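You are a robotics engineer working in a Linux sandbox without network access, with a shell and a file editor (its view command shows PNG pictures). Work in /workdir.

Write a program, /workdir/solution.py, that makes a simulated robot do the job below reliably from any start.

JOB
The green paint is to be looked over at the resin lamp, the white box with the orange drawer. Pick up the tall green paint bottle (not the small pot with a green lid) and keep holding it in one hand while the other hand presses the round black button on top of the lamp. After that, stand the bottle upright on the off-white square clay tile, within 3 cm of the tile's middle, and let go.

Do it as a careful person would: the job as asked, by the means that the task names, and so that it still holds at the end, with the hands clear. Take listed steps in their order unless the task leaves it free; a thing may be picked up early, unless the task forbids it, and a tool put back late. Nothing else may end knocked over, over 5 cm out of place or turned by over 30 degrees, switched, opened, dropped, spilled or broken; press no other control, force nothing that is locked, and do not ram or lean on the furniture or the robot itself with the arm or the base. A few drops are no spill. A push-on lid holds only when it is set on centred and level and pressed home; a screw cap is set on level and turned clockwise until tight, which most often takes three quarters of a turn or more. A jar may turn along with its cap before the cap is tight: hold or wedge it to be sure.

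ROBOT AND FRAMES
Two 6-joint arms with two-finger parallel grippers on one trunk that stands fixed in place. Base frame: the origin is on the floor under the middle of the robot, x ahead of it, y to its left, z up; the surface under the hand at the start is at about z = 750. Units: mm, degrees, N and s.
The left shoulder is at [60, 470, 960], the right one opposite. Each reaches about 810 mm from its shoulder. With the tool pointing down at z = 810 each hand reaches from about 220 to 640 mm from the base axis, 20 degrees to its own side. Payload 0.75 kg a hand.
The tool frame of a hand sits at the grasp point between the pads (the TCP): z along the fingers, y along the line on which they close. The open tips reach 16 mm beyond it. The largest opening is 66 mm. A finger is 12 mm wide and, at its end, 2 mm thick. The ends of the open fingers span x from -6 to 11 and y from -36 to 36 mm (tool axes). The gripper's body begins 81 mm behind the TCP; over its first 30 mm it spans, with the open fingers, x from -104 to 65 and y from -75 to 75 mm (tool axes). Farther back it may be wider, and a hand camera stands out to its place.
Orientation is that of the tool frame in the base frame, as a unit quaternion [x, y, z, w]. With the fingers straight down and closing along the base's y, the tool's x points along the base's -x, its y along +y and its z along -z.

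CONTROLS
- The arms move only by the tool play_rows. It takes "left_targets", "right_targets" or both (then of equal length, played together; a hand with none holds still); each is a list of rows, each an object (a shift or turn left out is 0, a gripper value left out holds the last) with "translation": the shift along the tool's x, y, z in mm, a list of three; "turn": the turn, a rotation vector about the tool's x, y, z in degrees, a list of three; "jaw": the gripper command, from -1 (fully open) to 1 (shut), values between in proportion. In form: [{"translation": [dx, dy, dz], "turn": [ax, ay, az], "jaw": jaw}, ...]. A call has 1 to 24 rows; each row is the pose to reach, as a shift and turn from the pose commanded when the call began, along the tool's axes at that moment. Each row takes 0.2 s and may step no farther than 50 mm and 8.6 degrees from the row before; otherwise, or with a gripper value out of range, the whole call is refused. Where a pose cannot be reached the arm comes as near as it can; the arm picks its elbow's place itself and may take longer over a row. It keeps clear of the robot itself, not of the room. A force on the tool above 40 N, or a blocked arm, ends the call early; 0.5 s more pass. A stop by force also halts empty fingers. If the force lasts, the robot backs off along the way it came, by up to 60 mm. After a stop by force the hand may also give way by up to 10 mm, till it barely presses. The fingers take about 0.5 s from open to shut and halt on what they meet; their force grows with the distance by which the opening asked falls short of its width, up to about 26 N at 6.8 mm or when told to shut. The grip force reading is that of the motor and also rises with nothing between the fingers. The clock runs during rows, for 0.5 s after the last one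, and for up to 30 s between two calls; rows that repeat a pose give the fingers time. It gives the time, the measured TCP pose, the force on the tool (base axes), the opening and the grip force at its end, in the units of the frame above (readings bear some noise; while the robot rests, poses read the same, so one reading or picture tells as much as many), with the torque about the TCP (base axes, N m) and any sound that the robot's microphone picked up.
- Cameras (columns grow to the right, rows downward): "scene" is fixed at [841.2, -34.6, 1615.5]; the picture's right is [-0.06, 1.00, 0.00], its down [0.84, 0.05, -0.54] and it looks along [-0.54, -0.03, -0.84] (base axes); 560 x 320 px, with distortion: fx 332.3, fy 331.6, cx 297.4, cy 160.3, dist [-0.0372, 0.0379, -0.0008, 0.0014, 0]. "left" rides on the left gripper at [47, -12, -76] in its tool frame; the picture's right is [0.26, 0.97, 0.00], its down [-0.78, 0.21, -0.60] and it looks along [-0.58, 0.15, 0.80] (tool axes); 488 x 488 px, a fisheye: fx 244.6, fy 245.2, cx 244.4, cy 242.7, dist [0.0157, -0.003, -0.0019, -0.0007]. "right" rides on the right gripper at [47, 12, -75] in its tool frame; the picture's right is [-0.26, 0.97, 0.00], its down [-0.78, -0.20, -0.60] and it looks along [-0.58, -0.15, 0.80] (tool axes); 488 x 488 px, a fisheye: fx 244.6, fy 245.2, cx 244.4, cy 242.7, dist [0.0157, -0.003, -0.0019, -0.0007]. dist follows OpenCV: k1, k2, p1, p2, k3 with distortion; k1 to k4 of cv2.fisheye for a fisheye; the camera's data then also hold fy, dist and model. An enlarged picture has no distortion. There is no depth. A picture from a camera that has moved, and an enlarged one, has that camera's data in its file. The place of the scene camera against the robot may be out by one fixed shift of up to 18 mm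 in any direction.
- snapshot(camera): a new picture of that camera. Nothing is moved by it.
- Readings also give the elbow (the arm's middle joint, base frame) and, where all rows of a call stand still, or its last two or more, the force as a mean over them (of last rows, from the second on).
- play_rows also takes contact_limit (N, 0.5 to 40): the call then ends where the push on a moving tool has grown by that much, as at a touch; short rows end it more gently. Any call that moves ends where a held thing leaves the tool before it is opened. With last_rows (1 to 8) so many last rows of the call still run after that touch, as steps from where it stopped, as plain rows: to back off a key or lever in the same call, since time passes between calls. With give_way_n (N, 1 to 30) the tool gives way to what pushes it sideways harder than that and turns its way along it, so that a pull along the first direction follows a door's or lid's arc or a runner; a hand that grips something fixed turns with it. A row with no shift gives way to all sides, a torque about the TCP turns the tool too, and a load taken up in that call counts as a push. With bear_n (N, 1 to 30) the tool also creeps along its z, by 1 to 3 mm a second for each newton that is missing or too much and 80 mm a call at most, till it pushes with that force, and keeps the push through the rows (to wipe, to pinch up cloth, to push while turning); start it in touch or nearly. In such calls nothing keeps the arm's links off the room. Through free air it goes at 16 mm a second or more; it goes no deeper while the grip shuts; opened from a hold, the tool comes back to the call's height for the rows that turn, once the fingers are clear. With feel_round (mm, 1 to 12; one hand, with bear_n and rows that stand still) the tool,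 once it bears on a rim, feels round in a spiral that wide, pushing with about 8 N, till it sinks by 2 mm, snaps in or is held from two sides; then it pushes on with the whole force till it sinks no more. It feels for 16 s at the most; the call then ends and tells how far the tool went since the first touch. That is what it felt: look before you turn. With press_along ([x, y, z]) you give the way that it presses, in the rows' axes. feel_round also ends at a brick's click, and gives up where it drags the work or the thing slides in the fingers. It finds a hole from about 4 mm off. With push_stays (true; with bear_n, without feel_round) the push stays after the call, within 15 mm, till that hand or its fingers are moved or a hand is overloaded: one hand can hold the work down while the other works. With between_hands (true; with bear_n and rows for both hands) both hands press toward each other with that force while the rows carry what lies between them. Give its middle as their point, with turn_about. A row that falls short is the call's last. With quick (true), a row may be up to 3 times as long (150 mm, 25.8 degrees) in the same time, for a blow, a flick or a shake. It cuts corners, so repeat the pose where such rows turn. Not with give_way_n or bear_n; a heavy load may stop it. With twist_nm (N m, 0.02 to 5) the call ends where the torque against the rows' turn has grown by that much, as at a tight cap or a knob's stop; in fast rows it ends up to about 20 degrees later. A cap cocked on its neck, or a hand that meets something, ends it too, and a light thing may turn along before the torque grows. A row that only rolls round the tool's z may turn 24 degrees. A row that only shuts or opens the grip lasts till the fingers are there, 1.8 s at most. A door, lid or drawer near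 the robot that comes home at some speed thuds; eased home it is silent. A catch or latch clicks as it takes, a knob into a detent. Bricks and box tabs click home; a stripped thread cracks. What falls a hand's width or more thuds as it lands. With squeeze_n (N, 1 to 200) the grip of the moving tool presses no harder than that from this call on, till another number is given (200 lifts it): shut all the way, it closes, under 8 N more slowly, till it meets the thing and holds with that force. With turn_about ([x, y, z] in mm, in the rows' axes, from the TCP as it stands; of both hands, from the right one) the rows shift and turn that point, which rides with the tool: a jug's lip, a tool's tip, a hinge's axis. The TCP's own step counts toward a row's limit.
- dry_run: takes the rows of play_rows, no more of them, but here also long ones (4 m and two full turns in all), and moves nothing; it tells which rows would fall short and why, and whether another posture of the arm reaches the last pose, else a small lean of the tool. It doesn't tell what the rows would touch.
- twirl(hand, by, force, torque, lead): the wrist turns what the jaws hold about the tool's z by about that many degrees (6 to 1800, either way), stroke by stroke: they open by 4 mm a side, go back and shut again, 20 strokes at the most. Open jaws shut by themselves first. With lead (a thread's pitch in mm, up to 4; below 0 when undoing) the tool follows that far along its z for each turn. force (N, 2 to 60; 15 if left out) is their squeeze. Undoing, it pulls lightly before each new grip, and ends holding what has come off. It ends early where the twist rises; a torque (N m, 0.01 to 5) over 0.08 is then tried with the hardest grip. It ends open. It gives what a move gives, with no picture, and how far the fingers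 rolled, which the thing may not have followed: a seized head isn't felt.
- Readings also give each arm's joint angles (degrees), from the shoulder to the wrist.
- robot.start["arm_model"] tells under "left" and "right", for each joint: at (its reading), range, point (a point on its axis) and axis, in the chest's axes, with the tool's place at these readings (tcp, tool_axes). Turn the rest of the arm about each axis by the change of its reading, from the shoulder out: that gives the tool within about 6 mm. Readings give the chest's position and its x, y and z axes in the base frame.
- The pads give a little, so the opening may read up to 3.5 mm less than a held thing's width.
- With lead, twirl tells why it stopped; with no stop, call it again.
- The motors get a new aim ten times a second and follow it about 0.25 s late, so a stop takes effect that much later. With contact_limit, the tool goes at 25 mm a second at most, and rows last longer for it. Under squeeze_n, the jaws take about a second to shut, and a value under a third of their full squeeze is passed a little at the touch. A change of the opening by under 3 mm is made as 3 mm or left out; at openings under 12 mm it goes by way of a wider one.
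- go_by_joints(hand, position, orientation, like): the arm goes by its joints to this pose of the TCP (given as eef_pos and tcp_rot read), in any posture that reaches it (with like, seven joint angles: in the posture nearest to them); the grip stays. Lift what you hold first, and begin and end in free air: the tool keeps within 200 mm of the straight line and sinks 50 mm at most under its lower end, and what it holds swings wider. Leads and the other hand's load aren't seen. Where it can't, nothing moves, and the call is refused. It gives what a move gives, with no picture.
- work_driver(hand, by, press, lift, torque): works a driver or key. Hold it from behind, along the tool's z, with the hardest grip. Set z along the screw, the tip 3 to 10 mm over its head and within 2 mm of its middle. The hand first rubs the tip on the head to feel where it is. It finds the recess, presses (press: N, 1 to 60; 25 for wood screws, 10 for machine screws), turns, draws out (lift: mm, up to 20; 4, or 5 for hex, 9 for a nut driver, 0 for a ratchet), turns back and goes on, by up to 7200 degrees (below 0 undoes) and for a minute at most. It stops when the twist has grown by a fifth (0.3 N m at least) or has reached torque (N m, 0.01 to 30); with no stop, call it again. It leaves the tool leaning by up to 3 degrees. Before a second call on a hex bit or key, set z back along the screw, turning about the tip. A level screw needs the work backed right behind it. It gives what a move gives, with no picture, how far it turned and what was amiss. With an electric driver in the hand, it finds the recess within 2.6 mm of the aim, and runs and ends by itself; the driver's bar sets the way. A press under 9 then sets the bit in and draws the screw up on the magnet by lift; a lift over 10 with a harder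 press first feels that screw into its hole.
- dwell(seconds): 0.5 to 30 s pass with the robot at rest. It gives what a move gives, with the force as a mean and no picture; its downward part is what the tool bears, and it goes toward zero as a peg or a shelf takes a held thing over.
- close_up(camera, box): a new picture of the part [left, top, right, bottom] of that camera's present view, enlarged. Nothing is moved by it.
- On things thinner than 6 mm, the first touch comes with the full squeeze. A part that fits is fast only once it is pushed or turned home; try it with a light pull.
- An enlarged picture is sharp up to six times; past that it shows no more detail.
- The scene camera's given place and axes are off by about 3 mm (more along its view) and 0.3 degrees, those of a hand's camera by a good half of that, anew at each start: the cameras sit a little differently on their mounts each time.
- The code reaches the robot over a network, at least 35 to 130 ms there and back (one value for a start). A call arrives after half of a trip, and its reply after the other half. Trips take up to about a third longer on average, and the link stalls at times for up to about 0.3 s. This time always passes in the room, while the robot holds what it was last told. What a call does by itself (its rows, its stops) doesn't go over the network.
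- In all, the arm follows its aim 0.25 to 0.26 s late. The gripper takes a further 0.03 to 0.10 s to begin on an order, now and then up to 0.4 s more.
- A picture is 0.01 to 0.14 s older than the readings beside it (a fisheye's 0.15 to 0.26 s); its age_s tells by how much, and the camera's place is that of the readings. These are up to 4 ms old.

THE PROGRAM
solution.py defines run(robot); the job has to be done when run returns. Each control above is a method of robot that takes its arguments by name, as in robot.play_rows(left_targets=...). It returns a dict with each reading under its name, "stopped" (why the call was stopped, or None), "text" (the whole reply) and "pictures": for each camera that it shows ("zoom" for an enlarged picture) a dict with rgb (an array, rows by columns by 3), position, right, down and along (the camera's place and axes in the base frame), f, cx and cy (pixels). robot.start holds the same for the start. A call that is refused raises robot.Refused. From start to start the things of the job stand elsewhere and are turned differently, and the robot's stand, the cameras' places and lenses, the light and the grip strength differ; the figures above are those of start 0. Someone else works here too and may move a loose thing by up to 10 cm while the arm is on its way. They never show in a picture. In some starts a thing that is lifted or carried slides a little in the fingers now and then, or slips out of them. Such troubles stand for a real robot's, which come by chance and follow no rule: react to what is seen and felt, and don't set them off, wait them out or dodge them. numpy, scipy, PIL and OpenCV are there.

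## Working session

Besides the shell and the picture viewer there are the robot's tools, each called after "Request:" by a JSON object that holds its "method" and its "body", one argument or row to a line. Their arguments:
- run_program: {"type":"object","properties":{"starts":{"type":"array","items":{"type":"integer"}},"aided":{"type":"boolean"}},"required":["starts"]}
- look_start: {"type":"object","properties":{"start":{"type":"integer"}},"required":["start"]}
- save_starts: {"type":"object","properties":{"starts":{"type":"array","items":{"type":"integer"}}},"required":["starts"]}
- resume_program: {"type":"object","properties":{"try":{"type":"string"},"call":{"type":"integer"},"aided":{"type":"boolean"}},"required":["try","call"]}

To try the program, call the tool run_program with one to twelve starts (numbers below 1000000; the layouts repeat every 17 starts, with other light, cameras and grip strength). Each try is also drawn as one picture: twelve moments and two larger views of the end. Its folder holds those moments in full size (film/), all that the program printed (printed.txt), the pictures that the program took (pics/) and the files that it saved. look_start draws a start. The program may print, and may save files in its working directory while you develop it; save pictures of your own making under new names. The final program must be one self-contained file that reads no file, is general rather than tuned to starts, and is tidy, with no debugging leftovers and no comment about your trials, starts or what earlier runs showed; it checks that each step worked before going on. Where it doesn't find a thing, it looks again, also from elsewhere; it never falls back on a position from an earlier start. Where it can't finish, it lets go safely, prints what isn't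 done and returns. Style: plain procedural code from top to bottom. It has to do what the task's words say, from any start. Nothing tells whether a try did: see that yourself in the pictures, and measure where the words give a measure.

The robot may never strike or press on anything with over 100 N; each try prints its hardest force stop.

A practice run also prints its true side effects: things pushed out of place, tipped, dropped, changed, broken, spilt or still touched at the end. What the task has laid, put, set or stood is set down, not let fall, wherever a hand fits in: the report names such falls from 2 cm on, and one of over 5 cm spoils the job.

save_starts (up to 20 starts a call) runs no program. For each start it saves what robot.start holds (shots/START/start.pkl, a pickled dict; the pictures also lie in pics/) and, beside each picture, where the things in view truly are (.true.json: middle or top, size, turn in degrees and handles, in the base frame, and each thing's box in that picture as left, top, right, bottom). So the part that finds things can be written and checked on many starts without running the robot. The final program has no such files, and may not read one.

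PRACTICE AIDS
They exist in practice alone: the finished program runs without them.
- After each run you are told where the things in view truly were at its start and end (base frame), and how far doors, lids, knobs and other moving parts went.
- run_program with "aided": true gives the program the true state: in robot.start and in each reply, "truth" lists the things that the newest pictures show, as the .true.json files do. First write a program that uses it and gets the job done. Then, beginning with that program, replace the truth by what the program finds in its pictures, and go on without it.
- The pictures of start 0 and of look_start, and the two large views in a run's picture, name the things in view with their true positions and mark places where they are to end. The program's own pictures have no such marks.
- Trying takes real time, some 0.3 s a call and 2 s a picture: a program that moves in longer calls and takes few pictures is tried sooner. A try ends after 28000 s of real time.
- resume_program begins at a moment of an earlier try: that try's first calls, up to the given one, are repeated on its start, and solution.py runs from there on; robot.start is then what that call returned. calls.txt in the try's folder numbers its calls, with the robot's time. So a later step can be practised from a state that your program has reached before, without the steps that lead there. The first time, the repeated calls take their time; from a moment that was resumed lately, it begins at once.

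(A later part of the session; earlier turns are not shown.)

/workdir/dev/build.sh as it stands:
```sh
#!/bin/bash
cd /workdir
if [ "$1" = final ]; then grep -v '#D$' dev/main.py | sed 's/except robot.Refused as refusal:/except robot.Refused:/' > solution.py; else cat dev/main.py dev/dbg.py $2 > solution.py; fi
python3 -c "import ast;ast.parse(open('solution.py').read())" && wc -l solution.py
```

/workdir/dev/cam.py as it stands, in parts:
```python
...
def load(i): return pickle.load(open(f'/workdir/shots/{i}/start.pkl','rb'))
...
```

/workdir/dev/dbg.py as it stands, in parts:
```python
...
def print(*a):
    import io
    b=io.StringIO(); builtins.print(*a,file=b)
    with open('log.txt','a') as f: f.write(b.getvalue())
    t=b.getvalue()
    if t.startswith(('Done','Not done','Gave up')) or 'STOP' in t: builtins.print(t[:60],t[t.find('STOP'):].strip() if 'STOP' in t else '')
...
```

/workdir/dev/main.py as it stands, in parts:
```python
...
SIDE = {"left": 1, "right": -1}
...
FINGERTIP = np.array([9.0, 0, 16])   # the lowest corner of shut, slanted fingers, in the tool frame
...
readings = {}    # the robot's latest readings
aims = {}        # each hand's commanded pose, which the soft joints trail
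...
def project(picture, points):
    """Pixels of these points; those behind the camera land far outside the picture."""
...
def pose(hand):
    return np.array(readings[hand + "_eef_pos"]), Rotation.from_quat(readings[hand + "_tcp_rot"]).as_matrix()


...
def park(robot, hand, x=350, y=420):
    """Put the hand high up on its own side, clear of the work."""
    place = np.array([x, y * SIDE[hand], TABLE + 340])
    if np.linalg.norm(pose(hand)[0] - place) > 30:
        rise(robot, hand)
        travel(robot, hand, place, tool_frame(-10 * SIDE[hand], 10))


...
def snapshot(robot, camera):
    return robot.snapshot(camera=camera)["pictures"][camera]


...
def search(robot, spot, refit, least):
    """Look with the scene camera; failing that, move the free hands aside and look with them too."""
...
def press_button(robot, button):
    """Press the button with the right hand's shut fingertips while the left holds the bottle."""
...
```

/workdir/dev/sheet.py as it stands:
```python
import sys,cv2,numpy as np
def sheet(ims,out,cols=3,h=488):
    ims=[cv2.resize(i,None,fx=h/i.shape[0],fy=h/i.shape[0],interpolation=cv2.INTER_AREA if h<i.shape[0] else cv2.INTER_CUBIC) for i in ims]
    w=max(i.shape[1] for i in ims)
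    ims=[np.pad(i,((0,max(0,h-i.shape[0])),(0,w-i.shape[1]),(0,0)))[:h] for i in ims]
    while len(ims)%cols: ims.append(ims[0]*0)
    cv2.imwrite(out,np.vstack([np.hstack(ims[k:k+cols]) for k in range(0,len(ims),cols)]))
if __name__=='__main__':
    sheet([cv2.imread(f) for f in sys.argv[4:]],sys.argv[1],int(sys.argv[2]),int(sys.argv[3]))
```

```bash
cd /workdir && grep "press_button\|button\|click" runs/017_start1/log.txt | sed 's/  */ /g; s/w [0-9.]* J/J/; s/press_button>//' | cut -c1-140; grep -n "" runs/017_start1/calls.txt | sed -n 26,40p | tr '\n' ';'; for d in runs/017*; do echo $d $(grep -c "^take " $d/log.txt) $(grep " held \[" $d/log.txt | head -1 | sed 's/.*tool//') $(grep -c lift_clear $d/log.txt); done
```

```text
 guess spot_button [ 680.9 -181. 840. ] axis [-0.2 0.1] 0.94 1.0 
move r 30.5 [ 637.2 -203.3 957.1] lag [ 1.3 2.8 -0.3] F [-17 -9 -1] J [24 31 75 0 27 0] 
 guess spot_button [ 693.5 -178. 833.7] axis [0.8 0.7] 0.91 1.0 
nudge r 33.4 [ 666.6 -188.8 905.4] lag [ 1.7 1.3 -0.2] F [-20 -8 1] J [24 41 68 0 24 0] 
 button [ 686.6 -175.7 837.2] axis [1.1 1.6] 0.94 1.0 tool [32.7 3.5 64.4]
nudge r 35.0 [ 682.2 -179.6 887.5] lag [-0.5 2.1 -0.7] F [-22 -11 1] J [25 46 62 0 24 0] 
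 button [ 689.7 -174.1 834.6] axis [1.4 2.1] 0.94 1.0 tool [32. 2. 43.]
push_down r 36.2 [ 681.8 -178.2 880.7] lag [0.5 2.4 0.1] F [-20 -10 2] J [25 47 62 0 24 0] 
push_down r 37.1 [ 683. -177.6 874.8] lag [ 0.2 2.5 -0. ] F [-21 -10 3] J [25 48 62 0 24 0] 
push_down r 38.1 [ 683.9 -176.9 873.4] lag [-0.6 2.2 -2.6] F [-11 -6 4] J [25 48 62 0 23 0] 
push_down r 39.0 [ 684.6 -176.5 870.8] lag [-1.9 1.6 -4. ] F [-3 -2 5] J [25 48 62 0 22 0] 
push_down r 40.0 [ 684.2 -176.2 868.9] lag [-2.5 0.8 -6.1] F [5 1 5] J [25 48 62 0 22 0] 
push_down r 41.0 [ 683.9 -176.1 865.7] lag [-3. 0.1 -6.9] F [5 0 5] J [25 48 62 0 21 0] 
push_down r 42.0 [ 683. -176.4 861. ] lag [-2.7 -0.4 -6.2] F [4 3 5] J [25 49 63 0 20 0] 
push_down r 43.0 [ 683.1 -176.4 859.4] lag [-2.7 -0.9 -8.6] F [2 1 6] J [25 49 63 0 20 0] heard: click
click off target [0. 0.8 3. ]
push_down r 44.5 [ 686.1 -175.7 857. ] lag [ -5.7 -1.6 -21.2] F [-1 -1 12] J [25 49 63 0 18 0] 
swing_up r 46.9 [ 687.4 -174.5 901.1] lag [ 2.6 1.7 31.4] F [ 1 0 -8] J [25 45 64 0 18 0] 
26:26 33.4 s snapshot;27:27 35.0 s play_rows;28:28 35.1 s snapshot;29:29 36.2 s play_rows;30:30 37.1 s play_rows;31:31 38.1 s play_rows;32:32 39.0 s play_rows;33:33 40.0 s play_rows;34:34 41.0 s play_rows;35:35 42.0 s play_rows;36:36 43.0 s play_rows;37:37 44.5 s play_rows;38:38 46.9 s play_rows;39:39 48.3 s play_rows;40:40 49.8 s play_rows;runs/017_start1 1 [53.2 -1.4 29.7] 0
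runs/017_start108 1 [55.9 1.4 27.5] 0
runs/017_start12 1 [48.4 -0.2 37.6] 0
runs/017_start120 1 [56.6 -1.8 24.5] 2
runs/017_start121 1 [51.4 -0.4 32.7] 0
runs/017_start7 1 [48.7 0.1 38.3] 0
```

```bash
cd /workdir && cat > dev/x_press.py <<'E'

def run(robot):
    readings.update(robot.start)
    for k in range(10):
        here, axes = pose("right")
        step = axes.T @ np.array([0, 0, -3.0 if k else 0.0])
        r = robot.play_rows(right_targets=[{"translation": list(step)}] * 2)
        readings.update(r)
        s = robot.snapshot(camera="right")
        now = [t.get("now") for t in s.get("truth", []) if t["name"] == "resin lamp button"]
        builtins.print(k, pose("right")[0], r["right_ft_force"], now, [l for l in r["text"].split("\n") if "heard" in l])
        if k in (0, 5):
            p = project(robot.start["pictures"]["scene"] if "scene" in robot.start["pictures"] else snapshot(robot, "scene"), np.array([680, -180, 850.0]))[0]
            robot.close_up(camera="scene", box=[int(p[0] - 25), int(p[1] - 25), int(p[0] + 25), int(p[1] + 25)])
            q = project(s["pictures"]["right"], pose("right")[0] + pose("right")[1] @ FINGERTIP)[0]
            robot.close_up(camera="right", box=[int(q[0] - 60), int(q[1] - 60), int(q[0] + 60), int(q[1] + 60)])
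E
dev/build.sh dbg dev/x_press.py
```

```text
896 solution.py
```

Request:
{"method": "resume_program", "body": {
  "try": "017_start1",
  "call": 36,
  "aided": true
}}

```text
start 1: the program ran to its end; ended at 54 s after 26 calls; force stops 0; side effects: uv lamp is still touched; stock2 green is still touched; picture: runs/018_start1/film.png
truly, at the start (base frame, mm): acrylic paint bottle middle [287.0, -180.0, 799.0], turned 161.0 degrees; resin lamp button middle [685.0, -180.0, 843.0], slid to -0.0 (shut 0.0, open 2.0); dry clay tile middle [405.0, 31.0, 754.0], turned 52.0 degrees; lid middle [287.0, -180.0, 846.0], turned 161.0 degrees; clay roller crank middle [616.0, -493.0, 874.0], turned to 0.0 degrees (shut 0.0, open 360.0); clay disc middle [511.0, 20.0, 754.0], turned -90.0 degrees; clay disc middle [510.0, 90.0, 754.0], turned -90.0 degrees; back roller middle [644.0, -445.0, 855.0], turned to 0.0 degrees (shut 0.0, open 360.0); rinsing cup middle [575.0, -28.0, 788.0], turned -90.0 degrees; pink polymer clay slab middle [510.0, -270.0, 754.0], turned -84.0 degrees; yellow clay ball middle [616.0, 50.0, 763.0]; sponge middle [635.0, -265.0, 766.0]; green paint pot lid middle [699.0, 69.0, 779.0], turned -90.0 degrees; green paint pot middle [699.0, 69.0, 765.0], turned -90.0 degrees; red paint pot lid middle [688.0, 192.0, 779.0], turned -90.0 degrees; resin pot lid middle [722.0, 9.0, 779.0], turned -90.0 degrees
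truly, at the end (base frame, mm): acrylic paint bottle middle [287.0, -182.0, 880.0], turned 160.0 degrees; resin lamp button middle [684.0, -180.0, 843.0], slid to -0.0 (shut 0.0, open 2.0); dry clay tile middle [405.0, 31.0, 754.0], turned 52.0 degrees; lid middle [286.0, -181.0, 927.0], turned 160.0 degrees; resin lamp middle [720.0, -130.0, 795.0], turned -90.0 degrees; resin lamp drawer middle [682.0, -130.0, 774.0], slid to 0.0 (shut 0.0, open 100.0); sponge middle [635.0, -265.0, 766.0]; resin lamp cord middle [805.0, -323.0, 780.0]; rinsing cup middle [575.0, -28.0, 788.0], turned -90.0 degrees; resin pot lid middle [722.0, 9.0, 779.0], turned -90.0 degrees; resin pot middle [722.0, 9.0, 765.0], turned -90.0 degrees; pink polymer clay slab middle [510.0, -270.0, 754.0], turned -84.0 degrees; back roller middle [644.0, -445.0, 855.0], turned to 0.0 degrees (shut 0.0, open 360.0); yellow clay ball middle [616.0, 50.0, 763.0]; green paint pot lid middle [699.0, 69.0, 779.0], turned -90.0 degrees; green paint pot middle [699.0, 69.0, 765.0], turned -90.0 degrees
truly, parts that move: resin lamp button slides from 0 (shut) to 2 (open) mm: -0 at the start, -0 to 1.5 on the way, -0 at the end; clay roller crank turns from 0 (shut) to 360 (open) degrees: 0 at the start, 0 to 0 on the way, 0 at the end; back roller turns from 0 (shut) to 360 (open) degrees: 0 at the start, 0 to 0 on the way, 0 at the end; resin lamp drawer slides from 0 (shut) to 100 (open) mm: 0 at the start, 0 to 0 on the way, 0 at the end
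0 [ 683.  -176.6  859.1] [1.5, 0.8, 5.9] [1.4] []
1 [ 683.6 -175.7  858.7] [0.5, 1.6, 8.4] [1.5] []
2 [ 684.1 -175.5  858.5] [2.0, 1.8, 8.3] [1.5] []
3 [ 684.6 -175.3  858.4] [2.9, 1.1, 9.5] [1.5] []
4 [ 685.5 -174.9  858.3] [0.6, 0.6, 9.3] [1.5] []
5 [ 685.8 -175.4  856.9] [4.5, 1.7, 11.0] [1.3] []
6 [ 686.  -175.3  856.8] [-9.5, -4.4, 13.0] [1.1] []
7 [ 687.3 -174.8  856.9] [-1.9, -0.7, 13.3] [0.2] []
8 [ 687.7 -174.7  856.6] [0.3, 0.1, 12.9] [-0.0] []
9 [ 688.1 -174.4  856.6] [-8.2, -2.9, 14.9] [-0.0] []
```

```bash
cd /workdir && python3 dev/sheet.py /tmp/z.png 4 300 $(ls runs/018_start1/pics/*zoom.png | tail -4)
```

```text
(no output)
```

View /tmp/z.png

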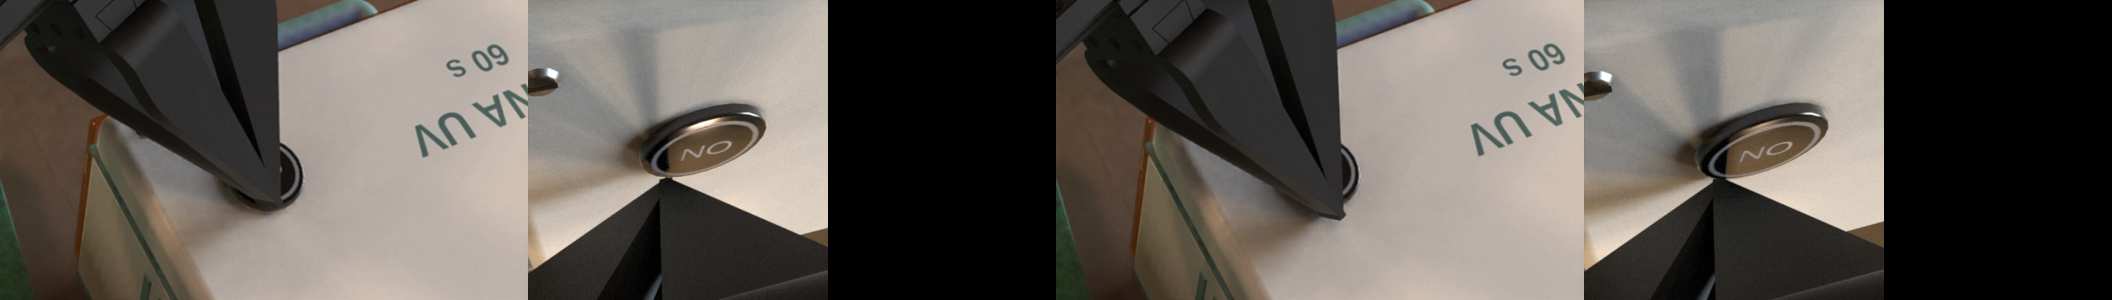

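```bash
cd /workdir && python3 - <<'E'
import json,glob
f=glob.glob('shots/0/pics/*scene*.true.json')[0]
d=json.load(open(f))
for t in (d if isinstance(d,list) else d.get('things',d.values())):
    if 'button' in str(t)[:80]: print(t)
E
cat > dev/x_aim.py <<'E'

import pickle
_data = []
_holds = holds
def holds(hand):
    return hand == "left" and _faking[0] or _holds(hand)
_faking = [False]
def _keep(robot, tag, foot):
    pic = snapshot(robot, "right")
    q = project(pic, foot)[0]
    half = 36 * pic["f"] / np.linalg.norm(foot - pic["position"])
    box = np.clip([q - half, q + half], 0, 488).astype(int).ravel().tolist()
    zoom = robot.close_up(camera="right", box=box)["pictures"]["zoom"]
    _data.append((tag, pose("right"), foot, pic, zoom))
_follow = follow_button
def follow_button(robot, button, within):
    seen = _follow(robot, button, within)
    _keep(robot, "look", (seen or button)["foot"])
    return seen
_command = command
def command(robot, hand, position, frame, pace=25, jaw=None):
    reply = _command(robot, hand, position, frame, pace, jaw)
    if "click" in reply["text"] and _data[-1][0] == "look":
        _keep(robot, "click", _data[-1][2])
    return reply
def run(robot):
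    readings.update(robot.start)
    aims.update({hand: pose(hand) for hand in SIDE})
    button = search(robot, spot_button, fit_button, 0.85)
    park(robot, "left"); park(robot, "right")
    _faking[0] = True
    press_button(robot, button)
    pickle.dump(_data, open("aim.pkl", "wb"))
E
dev/build.sh dbg dev/x_aim.py
```

```text
{'name': 'resin lamp button', 'centre': [685.0, -130.0, 843.0], 'handles': [[685.0, -130.0, 844.0]], 'moves': 'slides', 'axis': [0.0, 0.0, -1.0], 'now': -0.0, 'shut_open': [0.0, 2.0], 'box': [257, 279, 267, 290]}
913 solution.py
```

Request:
{"method": "run_program", "body": {
  "starts": [1,7,12,15,34,108,112,114,115,122,126,128]
}}

```text
start 1: the program ran to its end; ended at 27 s after 28 calls; force stops 0; side effects: none; picture: runs/019_start1/film.png
truly, at the start (base frame, mm): acrylic paint bottle middle [287.0, -180.0, 799.0], turned 161.0 degrees; resin lamp button middle [685.0, -180.0, 843.0], slid to -0.0 (shut 0.0, open 2.0); dry clay tile middle [405.0, 31.0, 754.0], turned 52.0 degrees; lid middle [287.0, -180.0, 846.0], turned 161.0 degrees; clay roller crank middle [616.0, -493.0, 874.0], turned to 0.0 degrees (shut 0.0, open 360.0); clay disc middle [511.0, 20.0, 754.0], turned -90.0 degrees; clay disc middle [510.0, 90.0, 754.0], turned -90.0 degrees; back roller middle [644.0, -445.0, 855.0], turned to 0.0 degrees (shut 0.0, open 360.0); rinsing cup middle [575.0, -28.0, 788.0], turned -90.0 degrees; pink polymer clay slab middle [510.0, -270.0, 754.0], turned -84.0 degrees; yellow clay ball middle [616.0, 50.0, 763.0]; sponge middle [635.0, -265.0, 766.0]; green paint pot lid middle [699.0, 69.0, 779.0], turned -90.0 degrees; green paint pot middle [699.0, 69.0, 765.0], turned -90.0 degrees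; red paint pot lid middle [688.0, 192.0, 779.0], turned -90.0 degrees; resin pot lid middle [722.0, 9.0, 779.0], turned -90.0 degrees
truly, at the end (base frame, mm): acrylic paint bottle middle [287.0, -180.0, 799.0], turned 161.0 degrees; resin lamp button middle [684.0, -180.0, 843.0], slid to -0.0 (shut 0.0, open 2.0); dry clay tile middle [405.0, 31.0, 754.0], turned 52.0 degrees; resin lamp middle [719.0, -130.0, 795.0], turned -91.0 degrees; resin lamp drawer middle [682.0, -130.0, 774.0], slid to 0.1 (shut 0.0, open 100.0); sponge middle [635.0, -265.0, 766.0]; resin lamp cord middle [805.0, -323.0, 780.0]; rinsing cup middle [575.0, -28.0, 788.0], turned -90.0 degrees; resin pot lid middle [722.0, 9.0, 779.0], turned -90.0 degrees; resin pot middle [722.0, 9.0, 765.0], turned -90.0 degrees; pink polymer clay slab middle [510.0, -270.0, 754.0], turned -84.0 degrees; back roller middle [644.0, -445.0, 855.0], turned to 0.0 degrees (shut 0.0, open 360.0); green paint pot lid middle [699.0, 69.0, 779.0], turned -90.0 degrees; yellow clay ball middle [616.0, 50.0, 763.0]; green paint pot middle [699.0, 69.0, 765.0], turned -90.0 degrees; clay roller crank middle [616.0, -493.0, 874.0], turned to 0.0 degrees (shut 0.0, open 360.0)
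truly, parts that move: resin lamp button slides from 0 (shut) to 2 (open) mm: -0 at the start, -0 to 1.5 on the way, -0 at the end; clay roller crank turns from 0 (shut) to 360 (open) degrees: 0 at the start, 0 to 0 on the way, 0 at the end; back roller turns from 0 (shut) to 360 (open) degrees: 0 at the start, 0 to 0 on the way, 0 at the end; pink booklet cover turns from 0 (shut) to 178 (open) degrees: -0 at the start, -0 to -0 on the way, -0 at the end; resin lamp drawer slides from 0 (shut) to 100 (open) mm: 0 at the start, 0 to 0.1 on the way, 0.1 at the end

start 7: the program ran to its end; ended at 31 s after 28 calls; force stops 0; side effects: none; picture: runs/019_start7/film.png
truly, at the start (base frame, mm): acrylic paint bottle middle [417.0, 25.0, 799.0], turned -4.0 degrees; resin lamp button middle [685.0, -130.0, 843.0], slid to -0.0 (shut 0.0, open 2.0); dry clay tile middle [309.0, 113.0, 754.0], turned 77.0 degrees; lid middle [417.0, 25.0, 846.0], turned -4.0 degrees; clay disc middle [510.0, 140.0, 754.0], turned -90.0 degrees; clay disc middle [511.0, 70.0, 754.0], turned -90.0 degrees; pink polymer clay slab middle [510.0, -220.0, 754.0], turned -84.0 degrees; rinsing cup middle [575.0, 22.0, 788.0], turned -90.0 degrees; yellow clay ball middle [616.0, 100.0, 763.0]
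truly, at the end (base frame, mm): acrylic paint bottle middle [417.0, 25.0, 799.0], turned -4.0 degrees; resin lamp button middle [685.0, -130.0, 843.0], slid to -0.0 (shut 0.0, open 2.0); dry clay tile middle [309.0, 113.0, 754.0], turned 77.0 degrees; resin lamp middle [720.0, -80.0, 795.0], turned -90.0 degrees; resin lamp drawer middle [683.0, -80.0, 774.0], slid to 0.0 (shut 0.0, open 100.0); sponge middle [635.0, -215.0, 766.0]; resin lamp cord middle [805.0, -273.0, 780.0]; rinsing cup middle [575.0, 22.0, 788.0], turned -90.0 degrees; resin pot lid middle [722.0, 59.0, 779.0], turned -90.0 degrees; resin pot middle [722.0, 59.0, 765.0], turned -90.0 degrees; pink polymer clay slab middle [510.0, -220.0, 754.0], turned -84.0 degrees; back roller middle [644.0, -395.0, 855.0], turned to 0.0 degrees (shut 0.0, open 360.0); green paint pot lid middle [699.0, 119.0, 779.0], turned -90.0 degrees; yellow clay ball middle [616.0, 100.0, 763.0]; green paint pot middle [699.0, 119.0, 765.0], turned -90.0 degrees; clay disc middle [511.0, 70.0, 754.0], turned -90.0 degrees
truly, parts that move: resin lamp button slides from 0 (shut) to 2 (open) mm: -0 at the start, -0 to 1.5 on the way, -0 at the end; pink booklet cover turns from 0 (shut) to 178 (open) degrees: -0 at the start, -0 to -0 on the way, -0 at the end; clay roller crank turns from 0 (shut) to 360 (open) degrees: 0 at the start, 0 to 0 on the way, 0 at the end; back roller turns from 0 (shut) to 360 (open) degrees: 0 at the start, 0 to 0 on the way, 0 at the end; resin lamp drawer slides from 0 (shut) to 100 (open) mm: 0 at the start, 0 to 0 on the way, 0 at the end

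start 12: the program ran to its end; ended at 27 s after 27 calls; force stops 0; side effects: none; picture: runs/019_start12/film.png
truly, at the start (base frame, mm): acrylic paint bottle middle [314.0, -155.0, 799.0], turned 43.0 degrees; resin lamp button middle [685.0, -130.0, 843.0], slid to -0.0 (shut 0.0, open 2.0); dry clay tile middle [310.0, -26.0, 754.0], turned 18.0 degrees; lid middle [314.0, -155.0, 846.0], turned 43.0 degrees; clay disc middle [511.0, 70.0, 754.0], turned -90.0 degrees; rinsing cup middle [575.0, 22.0, 788.0], turned -90.0 degrees; clay disc middle [510.0, 140.0, 754.0], turned -90.0 degrees; yellow clay ball middle [616.0, 100.0, 763.0]; pink polymer clay slab middle [510.0, -220.0, 754.0], turned -84.0 degrees; clay roller crank middle [616.0, -443.0, 874.0], turned to 0.0 degrees (shut 0.0, open 360.0); back roller middle [644.0, -395.0, 855.0], turned to 0.0 degrees (shut 0.0, open 360.0); resin lamp drawer middle [683.0, -80.0, 774.0], slid to 0.0 (shut 0.0, open 100.0); green paint pot lid middle [699.0, 119.0, 779.0], turned -90.0 degrees; green paint pot middle [699.0, 119.0, 765.0], turned -90.0 degrees; resin pot lid middle [722.0, 59.0, 779.0], turned -90.0 degrees; resin lamp middle [720.0, -80.0, 795.0], turned -90.0 degrees
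truly, at the end (base frame, mm): acrylic paint bottle middle [314.0, -155.0, 799.0], turned 43.0 degrees; resin lamp button middle [685.0, -130.0, 843.0], slid to -0.0 (shut 0.0, open 2.0); dry clay tile middle [310.0, -26.0, 754.0], turned 18.0 degrees; resin lamp middle [720.0, -80.0, 795.0], turned -90.0 degrees; resin lamp drawer middle [683.0, -80.0, 774.0], slid to 0.0 (shut 0.0, open 100.0); sponge middle [635.0, -215.0, 766.0]; resin lamp cord middle [805.0, -273.0, 780.0]; rinsing cup middle [575.0, 22.0, 788.0], turned -90.0 degrees; resin pot lid middle [722.0, 59.0, 779.0], turned -90.0 degrees; resin pot middle [722.0, 59.0, 765.0], turned -90.0 degrees; pink polymer clay slab middle [510.0, -220.0, 754.0], turned -84.0 degrees; back roller middle [644.0, -395.0, 855.0], turned to 0.0 degrees (shut 0.0, open 360.0); green paint pot lid middle [699.0, 119.0, 779.0], turned -90.0 degrees; yellow clay ball middle [616.0, 100.0, 763.0]; green paint pot middle [699.0, 119.0, 765.0], turned -90.0 degrees; clay disc middle [511.0, 70.0, 754.0], turned -90.0 degrees
truly, parts that move: resin lamp button slides from 0 (shut) to 2 (open) mm: -0 at the start, -0 to 1.5 on the way, -0 at the end; clay roller crank turns from 0 (shut) to 360 (open) degrees: 0 at the start, 0 to 0 on the way, 0 at the end; back roller turns from 0 (shut) to 360 (open) degrees: 0 at the start, 0 to 0 on the way, 0 at the end; resin lamp drawer slides from 0 (shut) to 100 (open) mm: 0 at the start, 0 to 0 on the way, 0 at the end; pink booklet cover turns from 0 (shut) to 178 (open) degrees: -0 at the start, -0 to -0 on the way, -0 at the end

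start 15: the program ran to its end; ended at 28 s after 28 calls; force stops 0; side effects: none; picture: runs/019_start15/film.png
truly, at the start (base frame, mm): acrylic paint bottle middle [340.0, -193.0, 799.0], turned -14.0 degrees; resin lamp button middle [685.0, -180.0, 843.0], slid to -0.0 (shut 0.0, open 2.0); dry clay tile middle [239.0, -75.0, 754.0], turned 126.0 degrees; lid middle [340.0, -193.0, 846.0], turned -14.0 degrees; clay roller crank middle [616.0, -493.0, 874.0], turned to 0.0 degrees (shut 0.0, open 360.0); back roller middle [644.0, -445.0, 855.0], turned to 0.0 degrees (shut 0.0, open 360.0); pink polymer clay slab middle [510.0, -270.0, 754.0], turned -84.0 degrees; clay disc middle [511.0, 20.0, 754.0], turned -90.0 degrees; clay disc middle [510.0, 90.0, 754.0], turned -90.0 degrees; rinsing cup middle [575.0, -28.0, 788.0], turned -90.0 degrees; sponge middle [635.0, -265.0, 766.0]; yellow clay ball middle [616.0, 50.0, 763.0]
truly, at the end (base frame, mm): acrylic paint bottle middle [340.0, -193.0, 799.0], turned -14.0 degrees; resin lamp button middle [685.0, -180.0, 843.0], slid to -0.0 (shut 0.0, open 2.0); dry clay tile middle [239.0, -75.0, 754.0], turned 126.0 degrees; resin lamp middle [720.0, -130.0, 795.0], turned -90.0 degrees; resin lamp drawer middle [683.0, -130.0, 774.0], slid to 0.0 (shut 0.0, open 100.0); sponge middle [635.0, -265.0, 766.0]; resin lamp cord middle [805.0, -323.0, 780.0]; rinsing cup middle [575.0, -28.0, 788.0], turned -90.0 degrees; resin pot lid middle [722.0, 9.0, 779.0], turned -90.0 degrees; resin pot middle [722.0, 9.0, 765.0], turned -90.0 degrees; pink polymer clay slab middle [510.0, -270.0, 754.0], turned -84.0 degrees; back roller middle [644.0, -445.0, 855.0], turned to 0.0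 degrees (shut 0.0, open 360.0); green paint pot lid middle [699.0, 69.0, 779.0], turned -90.0 degrees; yellow clay ball middle [616.0, 50.0, 763.0]; green paint pot middle [699.0, 69.0, 765.0], turned -90.0 degrees; clay disc middle [511.0, 20.0, 754.0], turned -90.0 degrees
truly, parts that move: resin lamp button slides from 0 (shut) to 2 (open) mm: -0 at the start, -0 to 1.5 on the way, -0 at the end; clay roller crank turns from 0 (shut) to 360 (open) degrees: 0 at the start, 0 to 0 on the way, 0 at the end; back roller turns from 0 (shut) to 360 (open) degrees: 0 at the start, 0 to 0 on the way, 0 at the end; pink booklet cover turns from 0 (shut) to 178 (open) degrees: -0 at the start, -0 to -0 on the way, -0 at the end; resin lamp drawer slides from 0 (shut) to 100 (open) mm: 0 at the start, 0 to 0 on the way, 0 at the end

start 34: the program ran to its end; ended at 28 s after 27 calls; force stops 0; side effects: none; picture: runs/019_start34/film.png
truly, at the start (base frame, mm): acrylic paint bottle middle [287.0, -163.0, 799.0], turned -135.0 degrees; resin lamp button middle [685.0, -130.0, 843.0], slid to -0.0 (shut 0.0, open 2.0); dry clay tile middle [395.0, 61.0, 754.0], turned -158.0 degrees; lid middle [287.0, -163.0, 846.0], turned -135.0 degrees; clay roller crank middle [616.0, -443.0, 874.0], turned to 0.0 degrees (shut 0.0, open 360.0); clay disc middle [511.0, 70.0, 754.0], turned -90.0 degrees; back roller middle [644.0, -395.0, 855.0], turned to 0.0 degrees (shut 0.0, open 360.0); clay disc middle [510.0, 140.0, 754.0], turned -90.0 degrees; pink polymer clay slab middle [510.0, -220.0, 754.0], turned -84.0 degrees; rinsing cup middle [575.0, 22.0, 788.0], turned -90.0 degrees
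truly, at the end (base frame, mm): acrylic paint bottle middle [287.0, -163.0, 799.0], turned -135.0 degrees; resin lamp button middle [685.0, -130.0, 843.0], slid to -0.0 (shut 0.0, open 2.0); dry clay tile middle [395.0, 61.0, 754.0], turned -158.0 degrees; resin lamp middle [720.0, -80.0, 795.0], turned -90.0 degrees; resin lamp drawer middle [683.0, -80.0, 774.0], slid to 0.0 (shut 0.0, open 100.0); sponge middle [635.0, -215.0, 766.0]; resin lamp cord middle [805.0, -273.0, 780.0]; rinsing cup middle [575.0, 22.0, 788.0], turned -90.0 degrees; resin pot lid middle [722.0, 59.0, 779.0], turned -90.0 degrees; resin pot middle [722.0, 59.0, 765.0], turned -90.0 degrees; pink polymer clay slab middle [510.0, -220.0, 754.0], turned -84.0 degrees; back roller middle [644.0, -395.0, 855.0], turned to 0.0 degrees (shut 0.0, open 360.0); green paint pot lid middle [699.0, 119.0, 779.0], turned -90.0 degrees; yellow clay ball middle [616.0, 100.0, 763.0]; green paint pot middle [699.0, 119.0, 765.0], turned -90.0 degrees; clay disc middle [511.0, 70.0, 754.0], turned -90.0 degrees
truly, parts that move: resin lamp button slides from 0 (shut) to 2 (open) mm: -0 at the start, -0 to 1.5 on the way, -0 at the end; clay roller crank turns from 0 (shut) to 360 (open) degrees: 0 at the start, 0 to 0 on the way, 0 at the end; back roller turns from 0 (shut) to 360 (open) degrees: 0 at the start, 0 to 0 on the way, 0 at the end; pink booklet cover turns from 0 (shut) to 178 (open) degrees: -0 at the start, -0 to -0 on the way, -0 at the end; resin lamp drawer slides from 0 (shut) to 100 (open) mm: 0 at the start, 0 to 0 on the way, 0 at the end

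start 108: the program ran to its end; ended at 26 s after 26 calls; force stops 0; side effects: none; picture: runs/019_start108/film.png
truly, at the start (base frame, mm): acrylic paint bottle middle [361.0, -162.0, 799.0], turned -8.0 degrees; resin lamp button middle [635.0, -130.0, 843.0], slid to -0.0 (shut 0.0, open 2.0); dry clay tile middle [279.0, -69.0, 754.0], turned -128.0 degrees; lid middle [361.0, -162.0, 846.0], turned -8.0 degrees; clay roller crank middle [566.0, -443.0, 874.0], turned to 0.0 degrees (shut 0.0, open 360.0); clay disc middle [461.0, 71.0, 754.0], turned -90.0 degrees; rinsing cup middle [525.0, 22.0, 788.0], turned -90.0 degrees; back roller middle [594.0, -395.0, 855.0], turned to 0.0 degrees (shut 0.0, open 360.0); clay disc middle [460.0, 141.0, 754.0], turned -90.0 degrees; pink polymer clay slab middle [460.0, -220.0, 754.0], turned -84.0 degrees; yellow clay ball middle [566.0, 100.0, 763.0]; sponge middle [585.0, -215.0, 766.0]; resin lamp drawer middle [633.0, -80.0, 774.0], slid to 0.0 (shut 0.0, open 100.0); resin lamp middle [670.0, -80.0, 795.0], turned -90.0 degrees; green paint pot lid middle [649.0, 119.0, 779.0], turned -90.0 degrees; resin pot lid middle [672.0, 59.0, 779.0], turned -90.0 degrees
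truly, at the end (base frame, mm): acrylic paint bottle middle [361.0, -162.0, 799.0], turned -8.0 degrees; resin lamp button middle [635.0, -130.0, 843.0], slid to -0.0 (shut 0.0, open 2.0); dry clay tile middle [279.0, -69.0, 754.0], turned -128.0 degrees; resin lamp middle [670.0, -80.0, 795.0], turned -90.0 degrees; resin lamp drawer middle [633.0, -80.0, 774.0], slid to 0.0 (shut 0.0, open 100.0); sponge middle [585.0, -215.0, 766.0]; rinsing cup middle [525.0, 22.0, 788.0], turned -90.0 degrees; resin lamp cord middle [755.0, -273.0, 780.0]; resin pot lid middle [672.0, 59.0, 779.0], turned -90.0 degrees; resin pot middle [672.0, 59.0, 765.0], turned -90.0 degrees; pink polymer clay slab middle [460.0, -220.0, 754.0], turned -84.0 degrees; green paint pot lid middle [649.0, 119.0, 779.0], turned -90.0 degrees; back roller middle [594.0, -395.0, 855.0], turned to 0.0 degrees (shut 0.0, open 360.0); yellow clay ball middle [566.0, 100.0, 763.0]; green paint pot middle [649.0, 119.0, 765.0], turned -90.0 degrees; lid middle [361.0, -162.0, 846.0], turned -8.0 degrees
truly, parts that move: resin lamp button slides from 0 (shut) to 2 (open) mm: -0 at the start, -0 to 1.5 on the way, -0 at the end; clay roller crank turns from 0 (shut) to 360 (open) degrees: 0 at the start, 0 to 0 on the way, 0 at the end; back roller turns from 0 (shut) to 360 (open) degrees: 0 at the start, 0 to 0 on the way, 0 at the end; resin lamp drawer slides from 0 (shut) to 100 (open) mm: 0 at the start, 0 to 0 on the way, 0 at the end; pink booklet cover turns from 0 (shut) to 178 (open) degrees: -0 at the start, -0 to -0 on the way, -0 at the end

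start 112: the program ran to its end; ended at 25 s after 26 calls; force stops 0; side effects: none; picture: runs/019_start112/film.png
truly, at the start (base frame, mm): acrylic paint bottle middle [328.0, -152.0, 799.0], turned 150.0 degrees; resin lamp button middle [685.0, -130.0, 843.0], slid to -0.0 (shut 0.0, open 2.0); dry clay tile middle [350.0, -9.0, 754.0], turned -177.0 degrees; lid middle [328.0, -152.0, 846.0], turned 150.0 degrees; clay disc middle [511.0, 71.0, 754.0], turned -90.0 degrees; rinsing cup middle [575.0, 22.0, 788.0], turned -90.0 degrees; clay disc middle [510.0, 141.0, 754.0], turned -90.0 degrees; clay roller crank middle [616.0, -443.0, 874.0], turned to 0.0 degrees (shut 0.0, open 360.0); yellow clay ball middle [616.0, 100.0, 763.0]; pink polymer clay slab middle [510.0, -220.0, 754.0], turned -84.0 degrees; resin lamp drawer middle [683.0, -80.0, 774.0], slid to 0.0 (shut 0.0, open 100.0); green paint pot lid middle [699.0, 119.0, 779.0], turned -90.0 degrees; green paint pot middle [699.0, 119.0, 765.0], turned -90.0 degrees; resin pot lid middle [722.0, 59.0, 779.0], turned -90.0 degrees; resin lamp middle [720.0, -80.0, 795.0], turned -90.0 degrees; sponge middle [635.0, -215.0, 766.0]
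truly, at the end (base frame, mm): acrylic paint bottle middle [328.0, -152.0, 799.0], turned 150.0 degrees; resin lamp button middle [685.0, -130.0, 843.0], slid to -0.0 (shut 0.0, open 2.0); dry clay tile middle [350.0, -9.0, 754.0], turned -177.0 degrees; resin lamp middle [720.0, -80.0, 795.0], turned -90.0 degrees; resin lamp drawer middle [683.0, -80.0, 774.0], slid to 0.0 (shut 0.0, open 100.0); sponge middle [635.0, -215.0, 766.0]; rinsing cup middle [575.0, 22.0, 788.0], turned -90.0 degrees; resin lamp cord middle [805.0, -273.0, 780.0]; resin pot lid middle [722.0, 59.0, 779.0], turned -90.0 degrees; resin pot middle [722.0, 59.0, 765.0], turned -90.0 degrees; pink polymer clay slab middle [510.0, -220.0, 754.0], turned -84.0 degrees; green paint pot lid middle [699.0, 119.0, 779.0], turned -90.0 degrees; back roller middle [644.0, -395.0, 855.0], turned to 0.0 degrees (shut 0.0, open 360.0); yellow clay ball middle [616.0, 100.0, 763.0]; green paint pot middle [699.0, 119.0, 765.0], turned -90.0 degrees; clay disc middle [511.0, 71.0, 754.0], turned -90.0 degrees
truly, parts that move: resin lamp button slides from 0 (shut) to 2 (open) mm: -0 at the start, -0 to 1.5 on the way, -0 at the end; clay roller crank turns from 0 (shut) to 360 (open) degrees: 0 at the start, 0 to 0 on the way, 0 at the end; resin lamp drawer slides from 0 (shut) to 100 (open) mm: 0 at the start, 0 to 0 on the way, 0 at the end; pink booklet cover turns from 0 (shut) to 178 (open) degrees: -0 at the start, -0 to -0 on the way, -0 at the end; back roller turns from 0 (shut) to 360 (open) degrees: 0 at the start, 0 to 0 on the way, 0 at the end

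start 114: the program ran to its end; ended at 28 s after 28 calls; force stops 0; side effects: none; picture: runs/019_start114/film.png
truly, at the start (base frame, mm): acrylic paint bottle middle [314.0, -155.0, 799.0], turned 43.0 degrees; resin lamp button middle [685.0, -130.0, 843.0], slid to -0.0 (shut 0.0, open 2.0); dry clay tile middle [310.0, -26.0, 754.0], turned 18.0 degrees; lid middle [314.0, -155.0, 846.0], turned 43.0 degrees; clay disc middle [511.0, 71.0, 754.0], turned -90.0 degrees; clay disc middle [510.0, 141.0, 754.0], turned -90.0 degrees; rinsing cup middle [575.0, 22.0, 788.0], turned -90.0 degrees; yellow clay ball middle [616.0, 100.0, 763.0]; clay roller crank middle [616.0, -443.0, 874.0], turned to 0.0 degrees (shut 0.0, open 360.0); pink polymer clay slab middle [510.0, -220.0, 754.0], turned -84.0 degrees; back roller middle [644.0, -395.0, 855.0], turned to 0.0 degrees (shut 0.0, open 360.0); green paint pot lid middle [699.0, 119.0, 779.0], turned -90.0 degrees; green paint pot middle [699.0, 119.0, 765.0], turned -90.0 degrees; resin lamp drawer middle [683.0, -80.0, 774.0], slid to 0.0 (shut 0.0, open 100.0); resin pot lid middle [722.0, 59.0, 779.0], turned -90.0 degrees; red paint pot lid middle [688.0, 242.0, 779.0], turned -90.0 degrees
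truly, at the end (base frame, mm): acrylic paint bottle middle [314.0, -155.0, 799.0], turned 43.0 degrees; resin lamp button middle [685.0, -130.0, 843.0], slid to -0.0 (shut 0.0, open 2.0); dry clay tile middle [310.0, -26.0, 754.0], turned 18.0 degrees; resin lamp middle [720.0, -80.0, 795.0], turned -90.0 degrees; resin lamp drawer middle [683.0, -80.0, 774.0], slid to 0.0 (shut 0.0, open 100.0); sponge middle [635.0, -215.0, 766.0]; rinsing cup middle [575.0, 22.0, 788.0], turned -90.0 degrees; resin lamp cord middle [805.0, -273.0, 780.0]; resin pot lid middle [722.0, 59.0, 779.0], turned -90.0 degrees; resin pot middle [722.0, 59.0, 765.0], turned -90.0 degrees; pink polymer clay slab middle [510.0, -220.0, 754.0], turned -84.0 degrees; back roller middle [644.0, -395.0, 855.0], turned to 0.0 degrees (shut 0.0, open 360.0); yellow clay ball middle [616.0, 100.0, 763.0]; green paint pot lid middle [699.0, 119.0, 779.0], turned -90.0 degrees; green paint pot middle [699.0, 119.0, 765.0], turned -90.0 degrees; clay disc middle [511.0, 71.0, 754.0], turned -90.0 degrees
truly, parts that move: resin lamp button slides from 0 (shut) to 2 (open) mm: -0 at the start, -0 to 1.5 on the way, -0 at the end; clay roller crank turns from 0 (shut) to 360 (open) degrees: 0 at the start, 0 to 0 on the way, 0 at the end; back roller turns from 0 (shut) to 360 (open) degrees: 0 at the start, 0 to 0 on the way, 0 at the end; resin lamp drawer slides from 0 (shut) to 100 (open) mm: 0 at the start, 0 to 0 on the way, 0 at the end; pink booklet cover turns from 0 (shut) to 178 (open) degrees: -0 at the start, -0 to -0 on the way, -0 at the end

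start 115: the program ran to its end; ended at 26 s after 26 calls; force stops 0; side effects: none; picture: runs/019_start115/film.png
truly, at the start (base frame, mm): acrylic paint bottle middle [351.0, -139.0, 799.0], turned -93.0 degrees; resin lamp button middle [685.0, -130.0, 843.0], slid to -0.0 (shut 0.0, open 2.0); dry clay tile middle [241.0, 25.0, 754.0], turned -22.0 degrees; lid middle [351.0, -139.0, 846.0], turned -93.0 degrees; clay roller crank middle [616.0, -443.0, 874.0], turned to 0.0 degrees (shut 0.0, open 360.0); clay disc middle [511.0, 71.0, 754.0], turned -90.0 degrees; back roller middle [644.0, -395.0, 855.0], turned to 0.0 degrees (shut 0.0, open 360.0); clay disc middle [510.0, 141.0, 754.0], turned -90.0 degrees; pink polymer clay slab middle [510.0, -220.0, 754.0], turned -84.0 degrees; rinsing cup middle [575.0, 22.0, 788.0], turned -90.0 degrees; yellow clay ball middle [616.0, 100.0, 763.0]; sponge middle [635.0, -215.0, 766.0]; green paint pot lid middle [699.0, 119.0, 779.0], turned -90.0 degrees; resin lamp drawer middle [683.0, -80.0, 774.0], slid to 0.0 (shut 0.0, open 100.0); green paint pot middle [699.0, 119.0, 765.0], turned -90.0 degrees; resin pot lid middle [722.0, 59.0, 779.0], turned -90.0 degrees
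truly, at the end (base frame, mm): acrylic paint bottle middle [351.0, -139.0, 799.0], turned -93.0 degrees; resin lamp button middle [685.0, -130.0, 843.0], slid to -0.0 (shut 0.0, open 2.0); dry clay tile middle [241.0, 25.0, 754.0], turned -22.0 degrees; resin lamp middle [720.0, -80.0, 795.0], turned -90.0 degrees; resin lamp drawer middle [683.0, -80.0, 774.0], slid to 0.0 (shut 0.0, open 100.0); sponge middle [635.0, -215.0, 766.0]; resin lamp cord middle [805.0, -273.0, 780.0]; rinsing cup middle [575.0, 22.0, 788.0], turned -90.0 degrees; resin pot lid middle [722.0, 59.0, 779.0], turned -90.0 degrees; resin pot middle [722.0, 59.0, 765.0], turned -90.0 degrees; pink polymer clay slab middle [510.0, -220.0, 754.0], turned -84.0 degrees; back roller middle [644.0, -395.0, 855.0], turned to 0.0 degrees (shut 0.0, open 360.0); green paint pot lid middle [699.0, 119.0, 779.0], turned -90.0 degrees; yellow clay ball middle [616.0, 100.0, 763.0]; green paint pot middle [699.0, 119.0, 765.0], turned -90.0 degrees; clay disc middle [511.0, 71.0, 754.0], turned -90.0 degrees
truly, parts that move: resin lamp button slides from 0 (shut) to 2 (open) mm: -0 at the start, -0 to 1.5 on the way, -0 at the end; clay roller crank turns from 0 (shut) to 360 (open) degrees: 0 at the start, 0 to 0 on the way, 0 at the end; back roller turns from 0 (shut) to 360 (open) degrees: 0 at the start, 0 to 0 on the way, 0 at the end; resin lamp drawer slides from 0 (shut) to 100 (open) mm: 0 at the start, 0 to 0 on the way, 0 at the end; pink booklet cover turns from 0 (shut) to 178 (open) degrees: -0 at the start, -0 to -0 on the way, -0 at the end

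start 122: the program ran to its end; ended at 29 s after 29 calls; force stops 0; side effects: none; picture: runs/019_start122/film.png
truly, at the start (base frame, mm): acrylic paint bottle middle [376.0, -130.0, 799.0], turned 0.0 degrees; resin lamp button middle [685.0, -130.0, 843.0], slid to -0.0 (shut 0.0, open 2.0); dry clay tile middle [394.0, 61.0, 754.0], turned -36.0 degrees; lid middle [376.0, -130.0, 846.0], turned 0.0 degrees; clay disc middle [511.0, 71.0, 754.0], turned -90.0 degrees; clay disc middle [510.0, 141.0, 754.0], turned -90.0 degrees; rinsing cup middle [575.0, 22.0, 788.0], turned -90.0 degrees; yellow clay ball middle [616.0, 100.0, 763.0]; pink polymer clay slab middle [510.0, -220.0, 754.0], turned -84.0 degrees; green paint pot lid middle [699.0, 119.0, 779.0], turned -90.0 degrees; green paint pot middle [699.0, 119.0, 765.0], turned -90.0 degrees; red paint pot lid middle [688.0, 242.0, 779.0], turned -90.0 degrees; resin pot lid middle [722.0, 59.0, 779.0], turned -90.0 degrees; resin lamp drawer middle [683.0, -80.0, 774.0], slid to 0.0 (shut 0.0, open 100.0); red paint pot middle [688.0, 242.0, 765.0], turned -90.0 degrees; resin pot middle [722.0, 59.0, 765.0], turned -90.0 degrees
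truly, at the end (base frame, mm): acrylic paint bottle middle [376.0, -130.0, 799.0], turned 0.0 degrees; resin lamp button middle [685.0, -130.0, 843.0], slid to -0.0 (shut 0.0, open 2.0); dry clay tile middle [394.0, 61.0, 754.0], turned -36.0 degrees; resin lamp middle [720.0, -80.0, 795.0], turned -90.0 degrees; resin lamp drawer middle [683.0, -80.0, 774.0], slid to 0.0 (shut 0.0, open 100.0); sponge middle [635.0, -215.0, 766.0]; rinsing cup middle [575.0, 22.0, 788.0], turned -90.0 degrees; resin lamp cord middle [805.0, -273.0, 780.0]; resin pot lid middle [722.0, 59.0, 779.0], turned -90.0 degrees; resin pot middle [722.0, 59.0, 765.0], turned -90.0 degrees; pink polymer clay slab middle [510.0, -220.0, 754.0], turned -84.0 degrees; back roller middle [644.0, -395.0, 855.0], turned to 0.0 degrees (shut 0.0, open 360.0); green paint pot lid middle [699.0, 119.0, 779.0], turned -90.0 degrees; yellow clay ball middle [616.0, 100.0, 763.0]; green paint pot middle [699.0, 119.0, 765.0], turned -90.0 degrees; clay disc middle [511.0, 71.0, 754.0], turned -90.0 degrees
truly, parts that move: resin lamp button slides from 0 (shut) to 2 (open) mm: -0 at the start, -0 to 1.5 on the way, -0 at the end; resin lamp drawer slides from 0 (shut) to 100 (open) mm: 0 at the start, 0 to 0 on the way, 0 at the end; pink booklet cover turns from 0 (shut) to 178 (open) degrees: -0 at the start, -0 to -0 on the way, -0 at the end; clay roller crank turns from 0 (shut) to 360 (open) degrees: 0 at the start, 0 to 0 on the way, 0 at the end; back roller turns from 0 (shut) to 360 (open) degrees: 0 at the start, 0 to 0 on the way, 0 at the end

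start 126: the program ran to its end; ended at 27 s after 26 calls; force stops 0; side effects: none; picture: runs/019_start126/film.png
truly, at the start (base frame, mm): acrylic paint bottle middle [417.0, 25.0, 799.0], turned -4.0 degrees; resin lamp button middle [685.0, -130.0, 843.0], slid to -0.0 (shut 0.0, open 2.0); dry clay tile middle [309.0, 113.0, 754.0], turned 77.0 degrees; lid middle [417.0, 25.0, 846.0], turned -4.0 degrees; pink polymer clay slab middle [510.0, -220.0, 754.0], turned -84.0 degrees; clay disc middle [510.0, 140.0, 754.0], turned -90.0 degrees; rinsing cup middle [575.0, 22.0, 788.0], turned -90.0 degrees; sponge middle [635.0, -215.0, 766.0]; clay disc middle [511.0, 70.0, 754.0], turned -90.0 degrees; back roller middle [644.0, -395.0, 855.0], turned to 0.0 degrees (shut 0.0, open 360.0); clay roller crank middle [616.0, -443.0, 874.0], turned to 0.0 degrees (shut 0.0, open 360.0); resin lamp drawer middle [683.0, -80.0, 774.0], slid to 0.0 (shut 0.0, open 100.0); yellow clay ball middle [616.0, 100.0, 763.0]; resin lamp middle [720.0, -80.0, 795.0], turned -90.0 degrees; ribbed modelling tool middle [562.0, 423.0, 754.0], turned -160.0 degrees; red paint pot lid middle [688.0, 242.0, 779.0], turned -90.0 degrees
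truly, at the end (base frame, mm): acrylic paint bottle middle [417.0, 25.0, 799.0], turned -4.0 degrees; resin lamp button middle [685.0, -130.0, 843.0], slid to -0.0 (shut 0.0, open 2.0); dry clay tile middle [309.0, 113.0, 754.0], turned 77.0 degrees; resin lamp middle [720.0, -80.0, 795.0], turned -90.0 degrees; resin lamp drawer middle [683.0, -80.0, 774.0], slid to 0.0 (shut 0.0, open 100.0); sponge middle [635.0, -215.0, 766.0]; rinsing cup middle [575.0, 22.0, 788.0], turned -90.0 degrees; resin lamp cord middle [805.0, -273.0, 780.0]; resin pot lid middle [722.0, 59.0, 779.0], turned -90.0 degrees; resin pot middle [722.0, 59.0, 765.0], turned -90.0 degrees; pink polymer clay slab middle [510.0, -220.0, 754.0], turned -84.0 degrees; back roller middle [644.0, -395.0, 855.0], turned to 0.0 degrees (shut 0.0, open 360.0); yellow clay ball middle [616.0, 100.0, 763.0]; green paint pot lid middle [699.0, 119.0, 779.0], turned -90.0 degrees; green paint pot middle [699.0, 119.0, 765.0], turned -90.0 degrees; clay disc middle [511.0, 70.0, 754.0], turned -90.0 degrees
truly, parts that move: resin lamp button slides from 0 (shut) to 2 (open) mm: -0 at the start, -0 to 1.5 on the way, -0 at the end; back roller turns from 0 (shut) to 360 (open) degrees: 0 at the start, 0 to 0 on the way, 0 at the end; clay roller crank turns from 0 (shut) to 360 (open) degrees: 0 at the start, 0 to 0 on the way, 0 at the end; resin lamp drawer slides from 0 (shut) to 100 (open) mm: 0 at the start, 0 to 0 on the way, 0 at the end; pink booklet cover turns from 0 (shut) to 178 (open) degrees: -0 at the start, -0 to -0 on the way, -0 at the end

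start 128: the program ran to its end; ended at 31 s after 29 calls; force stops 0; side effects: none; picture: runs/019_start128/film.png
truly, at the start (base frame, mm): acrylic paint bottle middle [306.0, -25.0, 799.0], turned 126.0 degrees; resin lamp button middle [685.0, -130.0, 843.0], slid to -0.0 (shut 0.0, open 2.0); dry clay tile middle [252.0, 74.0, 754.0], turned 63.0 degrees; lid middle [306.0, -25.0, 846.0], turned 126.0 degrees; clay disc middle [511.0, 71.0, 754.0], turned -90.0 degrees; clay disc middle [510.0, 141.0, 754.0], turned -90.0 degrees; rinsing cup middle [575.0, 22.0, 788.0], turned -90.0 degrees; yellow clay ball middle [616.0, 100.0, 763.0]; pink polymer clay slab middle [510.0, -220.0, 754.0], turned -84.0 degrees; green paint pot lid middle [699.0, 119.0, 779.0], turned -90.0 degrees; green paint pot middle [699.0, 119.0, 765.0], turned -90.0 degrees; red paint pot lid middle [688.0, 242.0, 779.0], turned -90.0 degrees; resin pot lid middle [722.0, 59.0, 779.0], turned -90.0 degrees; red paint pot middle [688.0, 242.0, 765.0], turned -90.0 degrees; resin lamp drawer middle [683.0, -80.0, 774.0], slid to 0.0 (shut 0.0, open 100.0); resin pot middle [722.0, 59.0, 765.0], turned -90.0 degrees
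truly, at the end (base frame, mm): acrylic paint bottle middle [306.0, -25.0, 799.0], turned 126.0 degrees; resin lamp button middle [685.0, -130.0, 843.0], slid to -0.0 (shut 0.0, open 2.0); dry clay tile middle [252.0, 74.0, 754.0], turned 63.0 degrees; resin lamp middle [720.0, -80.0, 795.0], turned -90.0 degrees; resin lamp drawer middle [683.0, -80.0, 774.0], slid to 0.0 (shut 0.0, open 100.0); sponge middle [635.0, -215.0, 766.0]; rinsing cup middle [575.0, 22.0, 788.0], turned -90.0 degrees; resin lamp cord middle [805.0, -273.0, 780.0]; resin pot lid middle [722.0, 59.0, 779.0], turned -90.0 degrees; resin pot middle [722.0, 59.0, 765.0], turned -90.0 degrees; pink polymer clay slab middle [510.0, -220.0, 754.0], turned -84.0 degrees; green paint pot lid middle [699.0, 119.0, 779.0], turned -90.0 degrees; back roller middle [644.0, -395.0, 855.0], turned to 0.0 degrees (shut 0.0, open 360.0); yellow clay ball middle [616.0, 100.0, 763.0]; green paint pot middle [699.0, 119.0, 765.0], turned -90.0 degrees; clay disc middle [511.0, 71.0, 754.0], turned -90.0 degrees
truly, parts that move: resin lamp button slides from 0 (shut) to 2 (open) mm: -0 at the start, -0 to 1.5 on the way, -0 at the end; resin lamp drawer slides from 0 (shut) to 100 (open) mm: 0 at the start, 0 to 0 on the way, 0 at the end; pink booklet cover turns from 0 (shut) to 178 (open) degrees: -0 at the start, -0 to -0 on the way, -0 at the end; clay roller crank turns from 0 (shut) to 360 (open) degrees: 0 at the start, 0 to 0 on the way, 0 at the end; back roller turns from 0 (shut) to 360 (open) degrees: 0 at the start, 0 to 0 on the way, 0 at the end
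```

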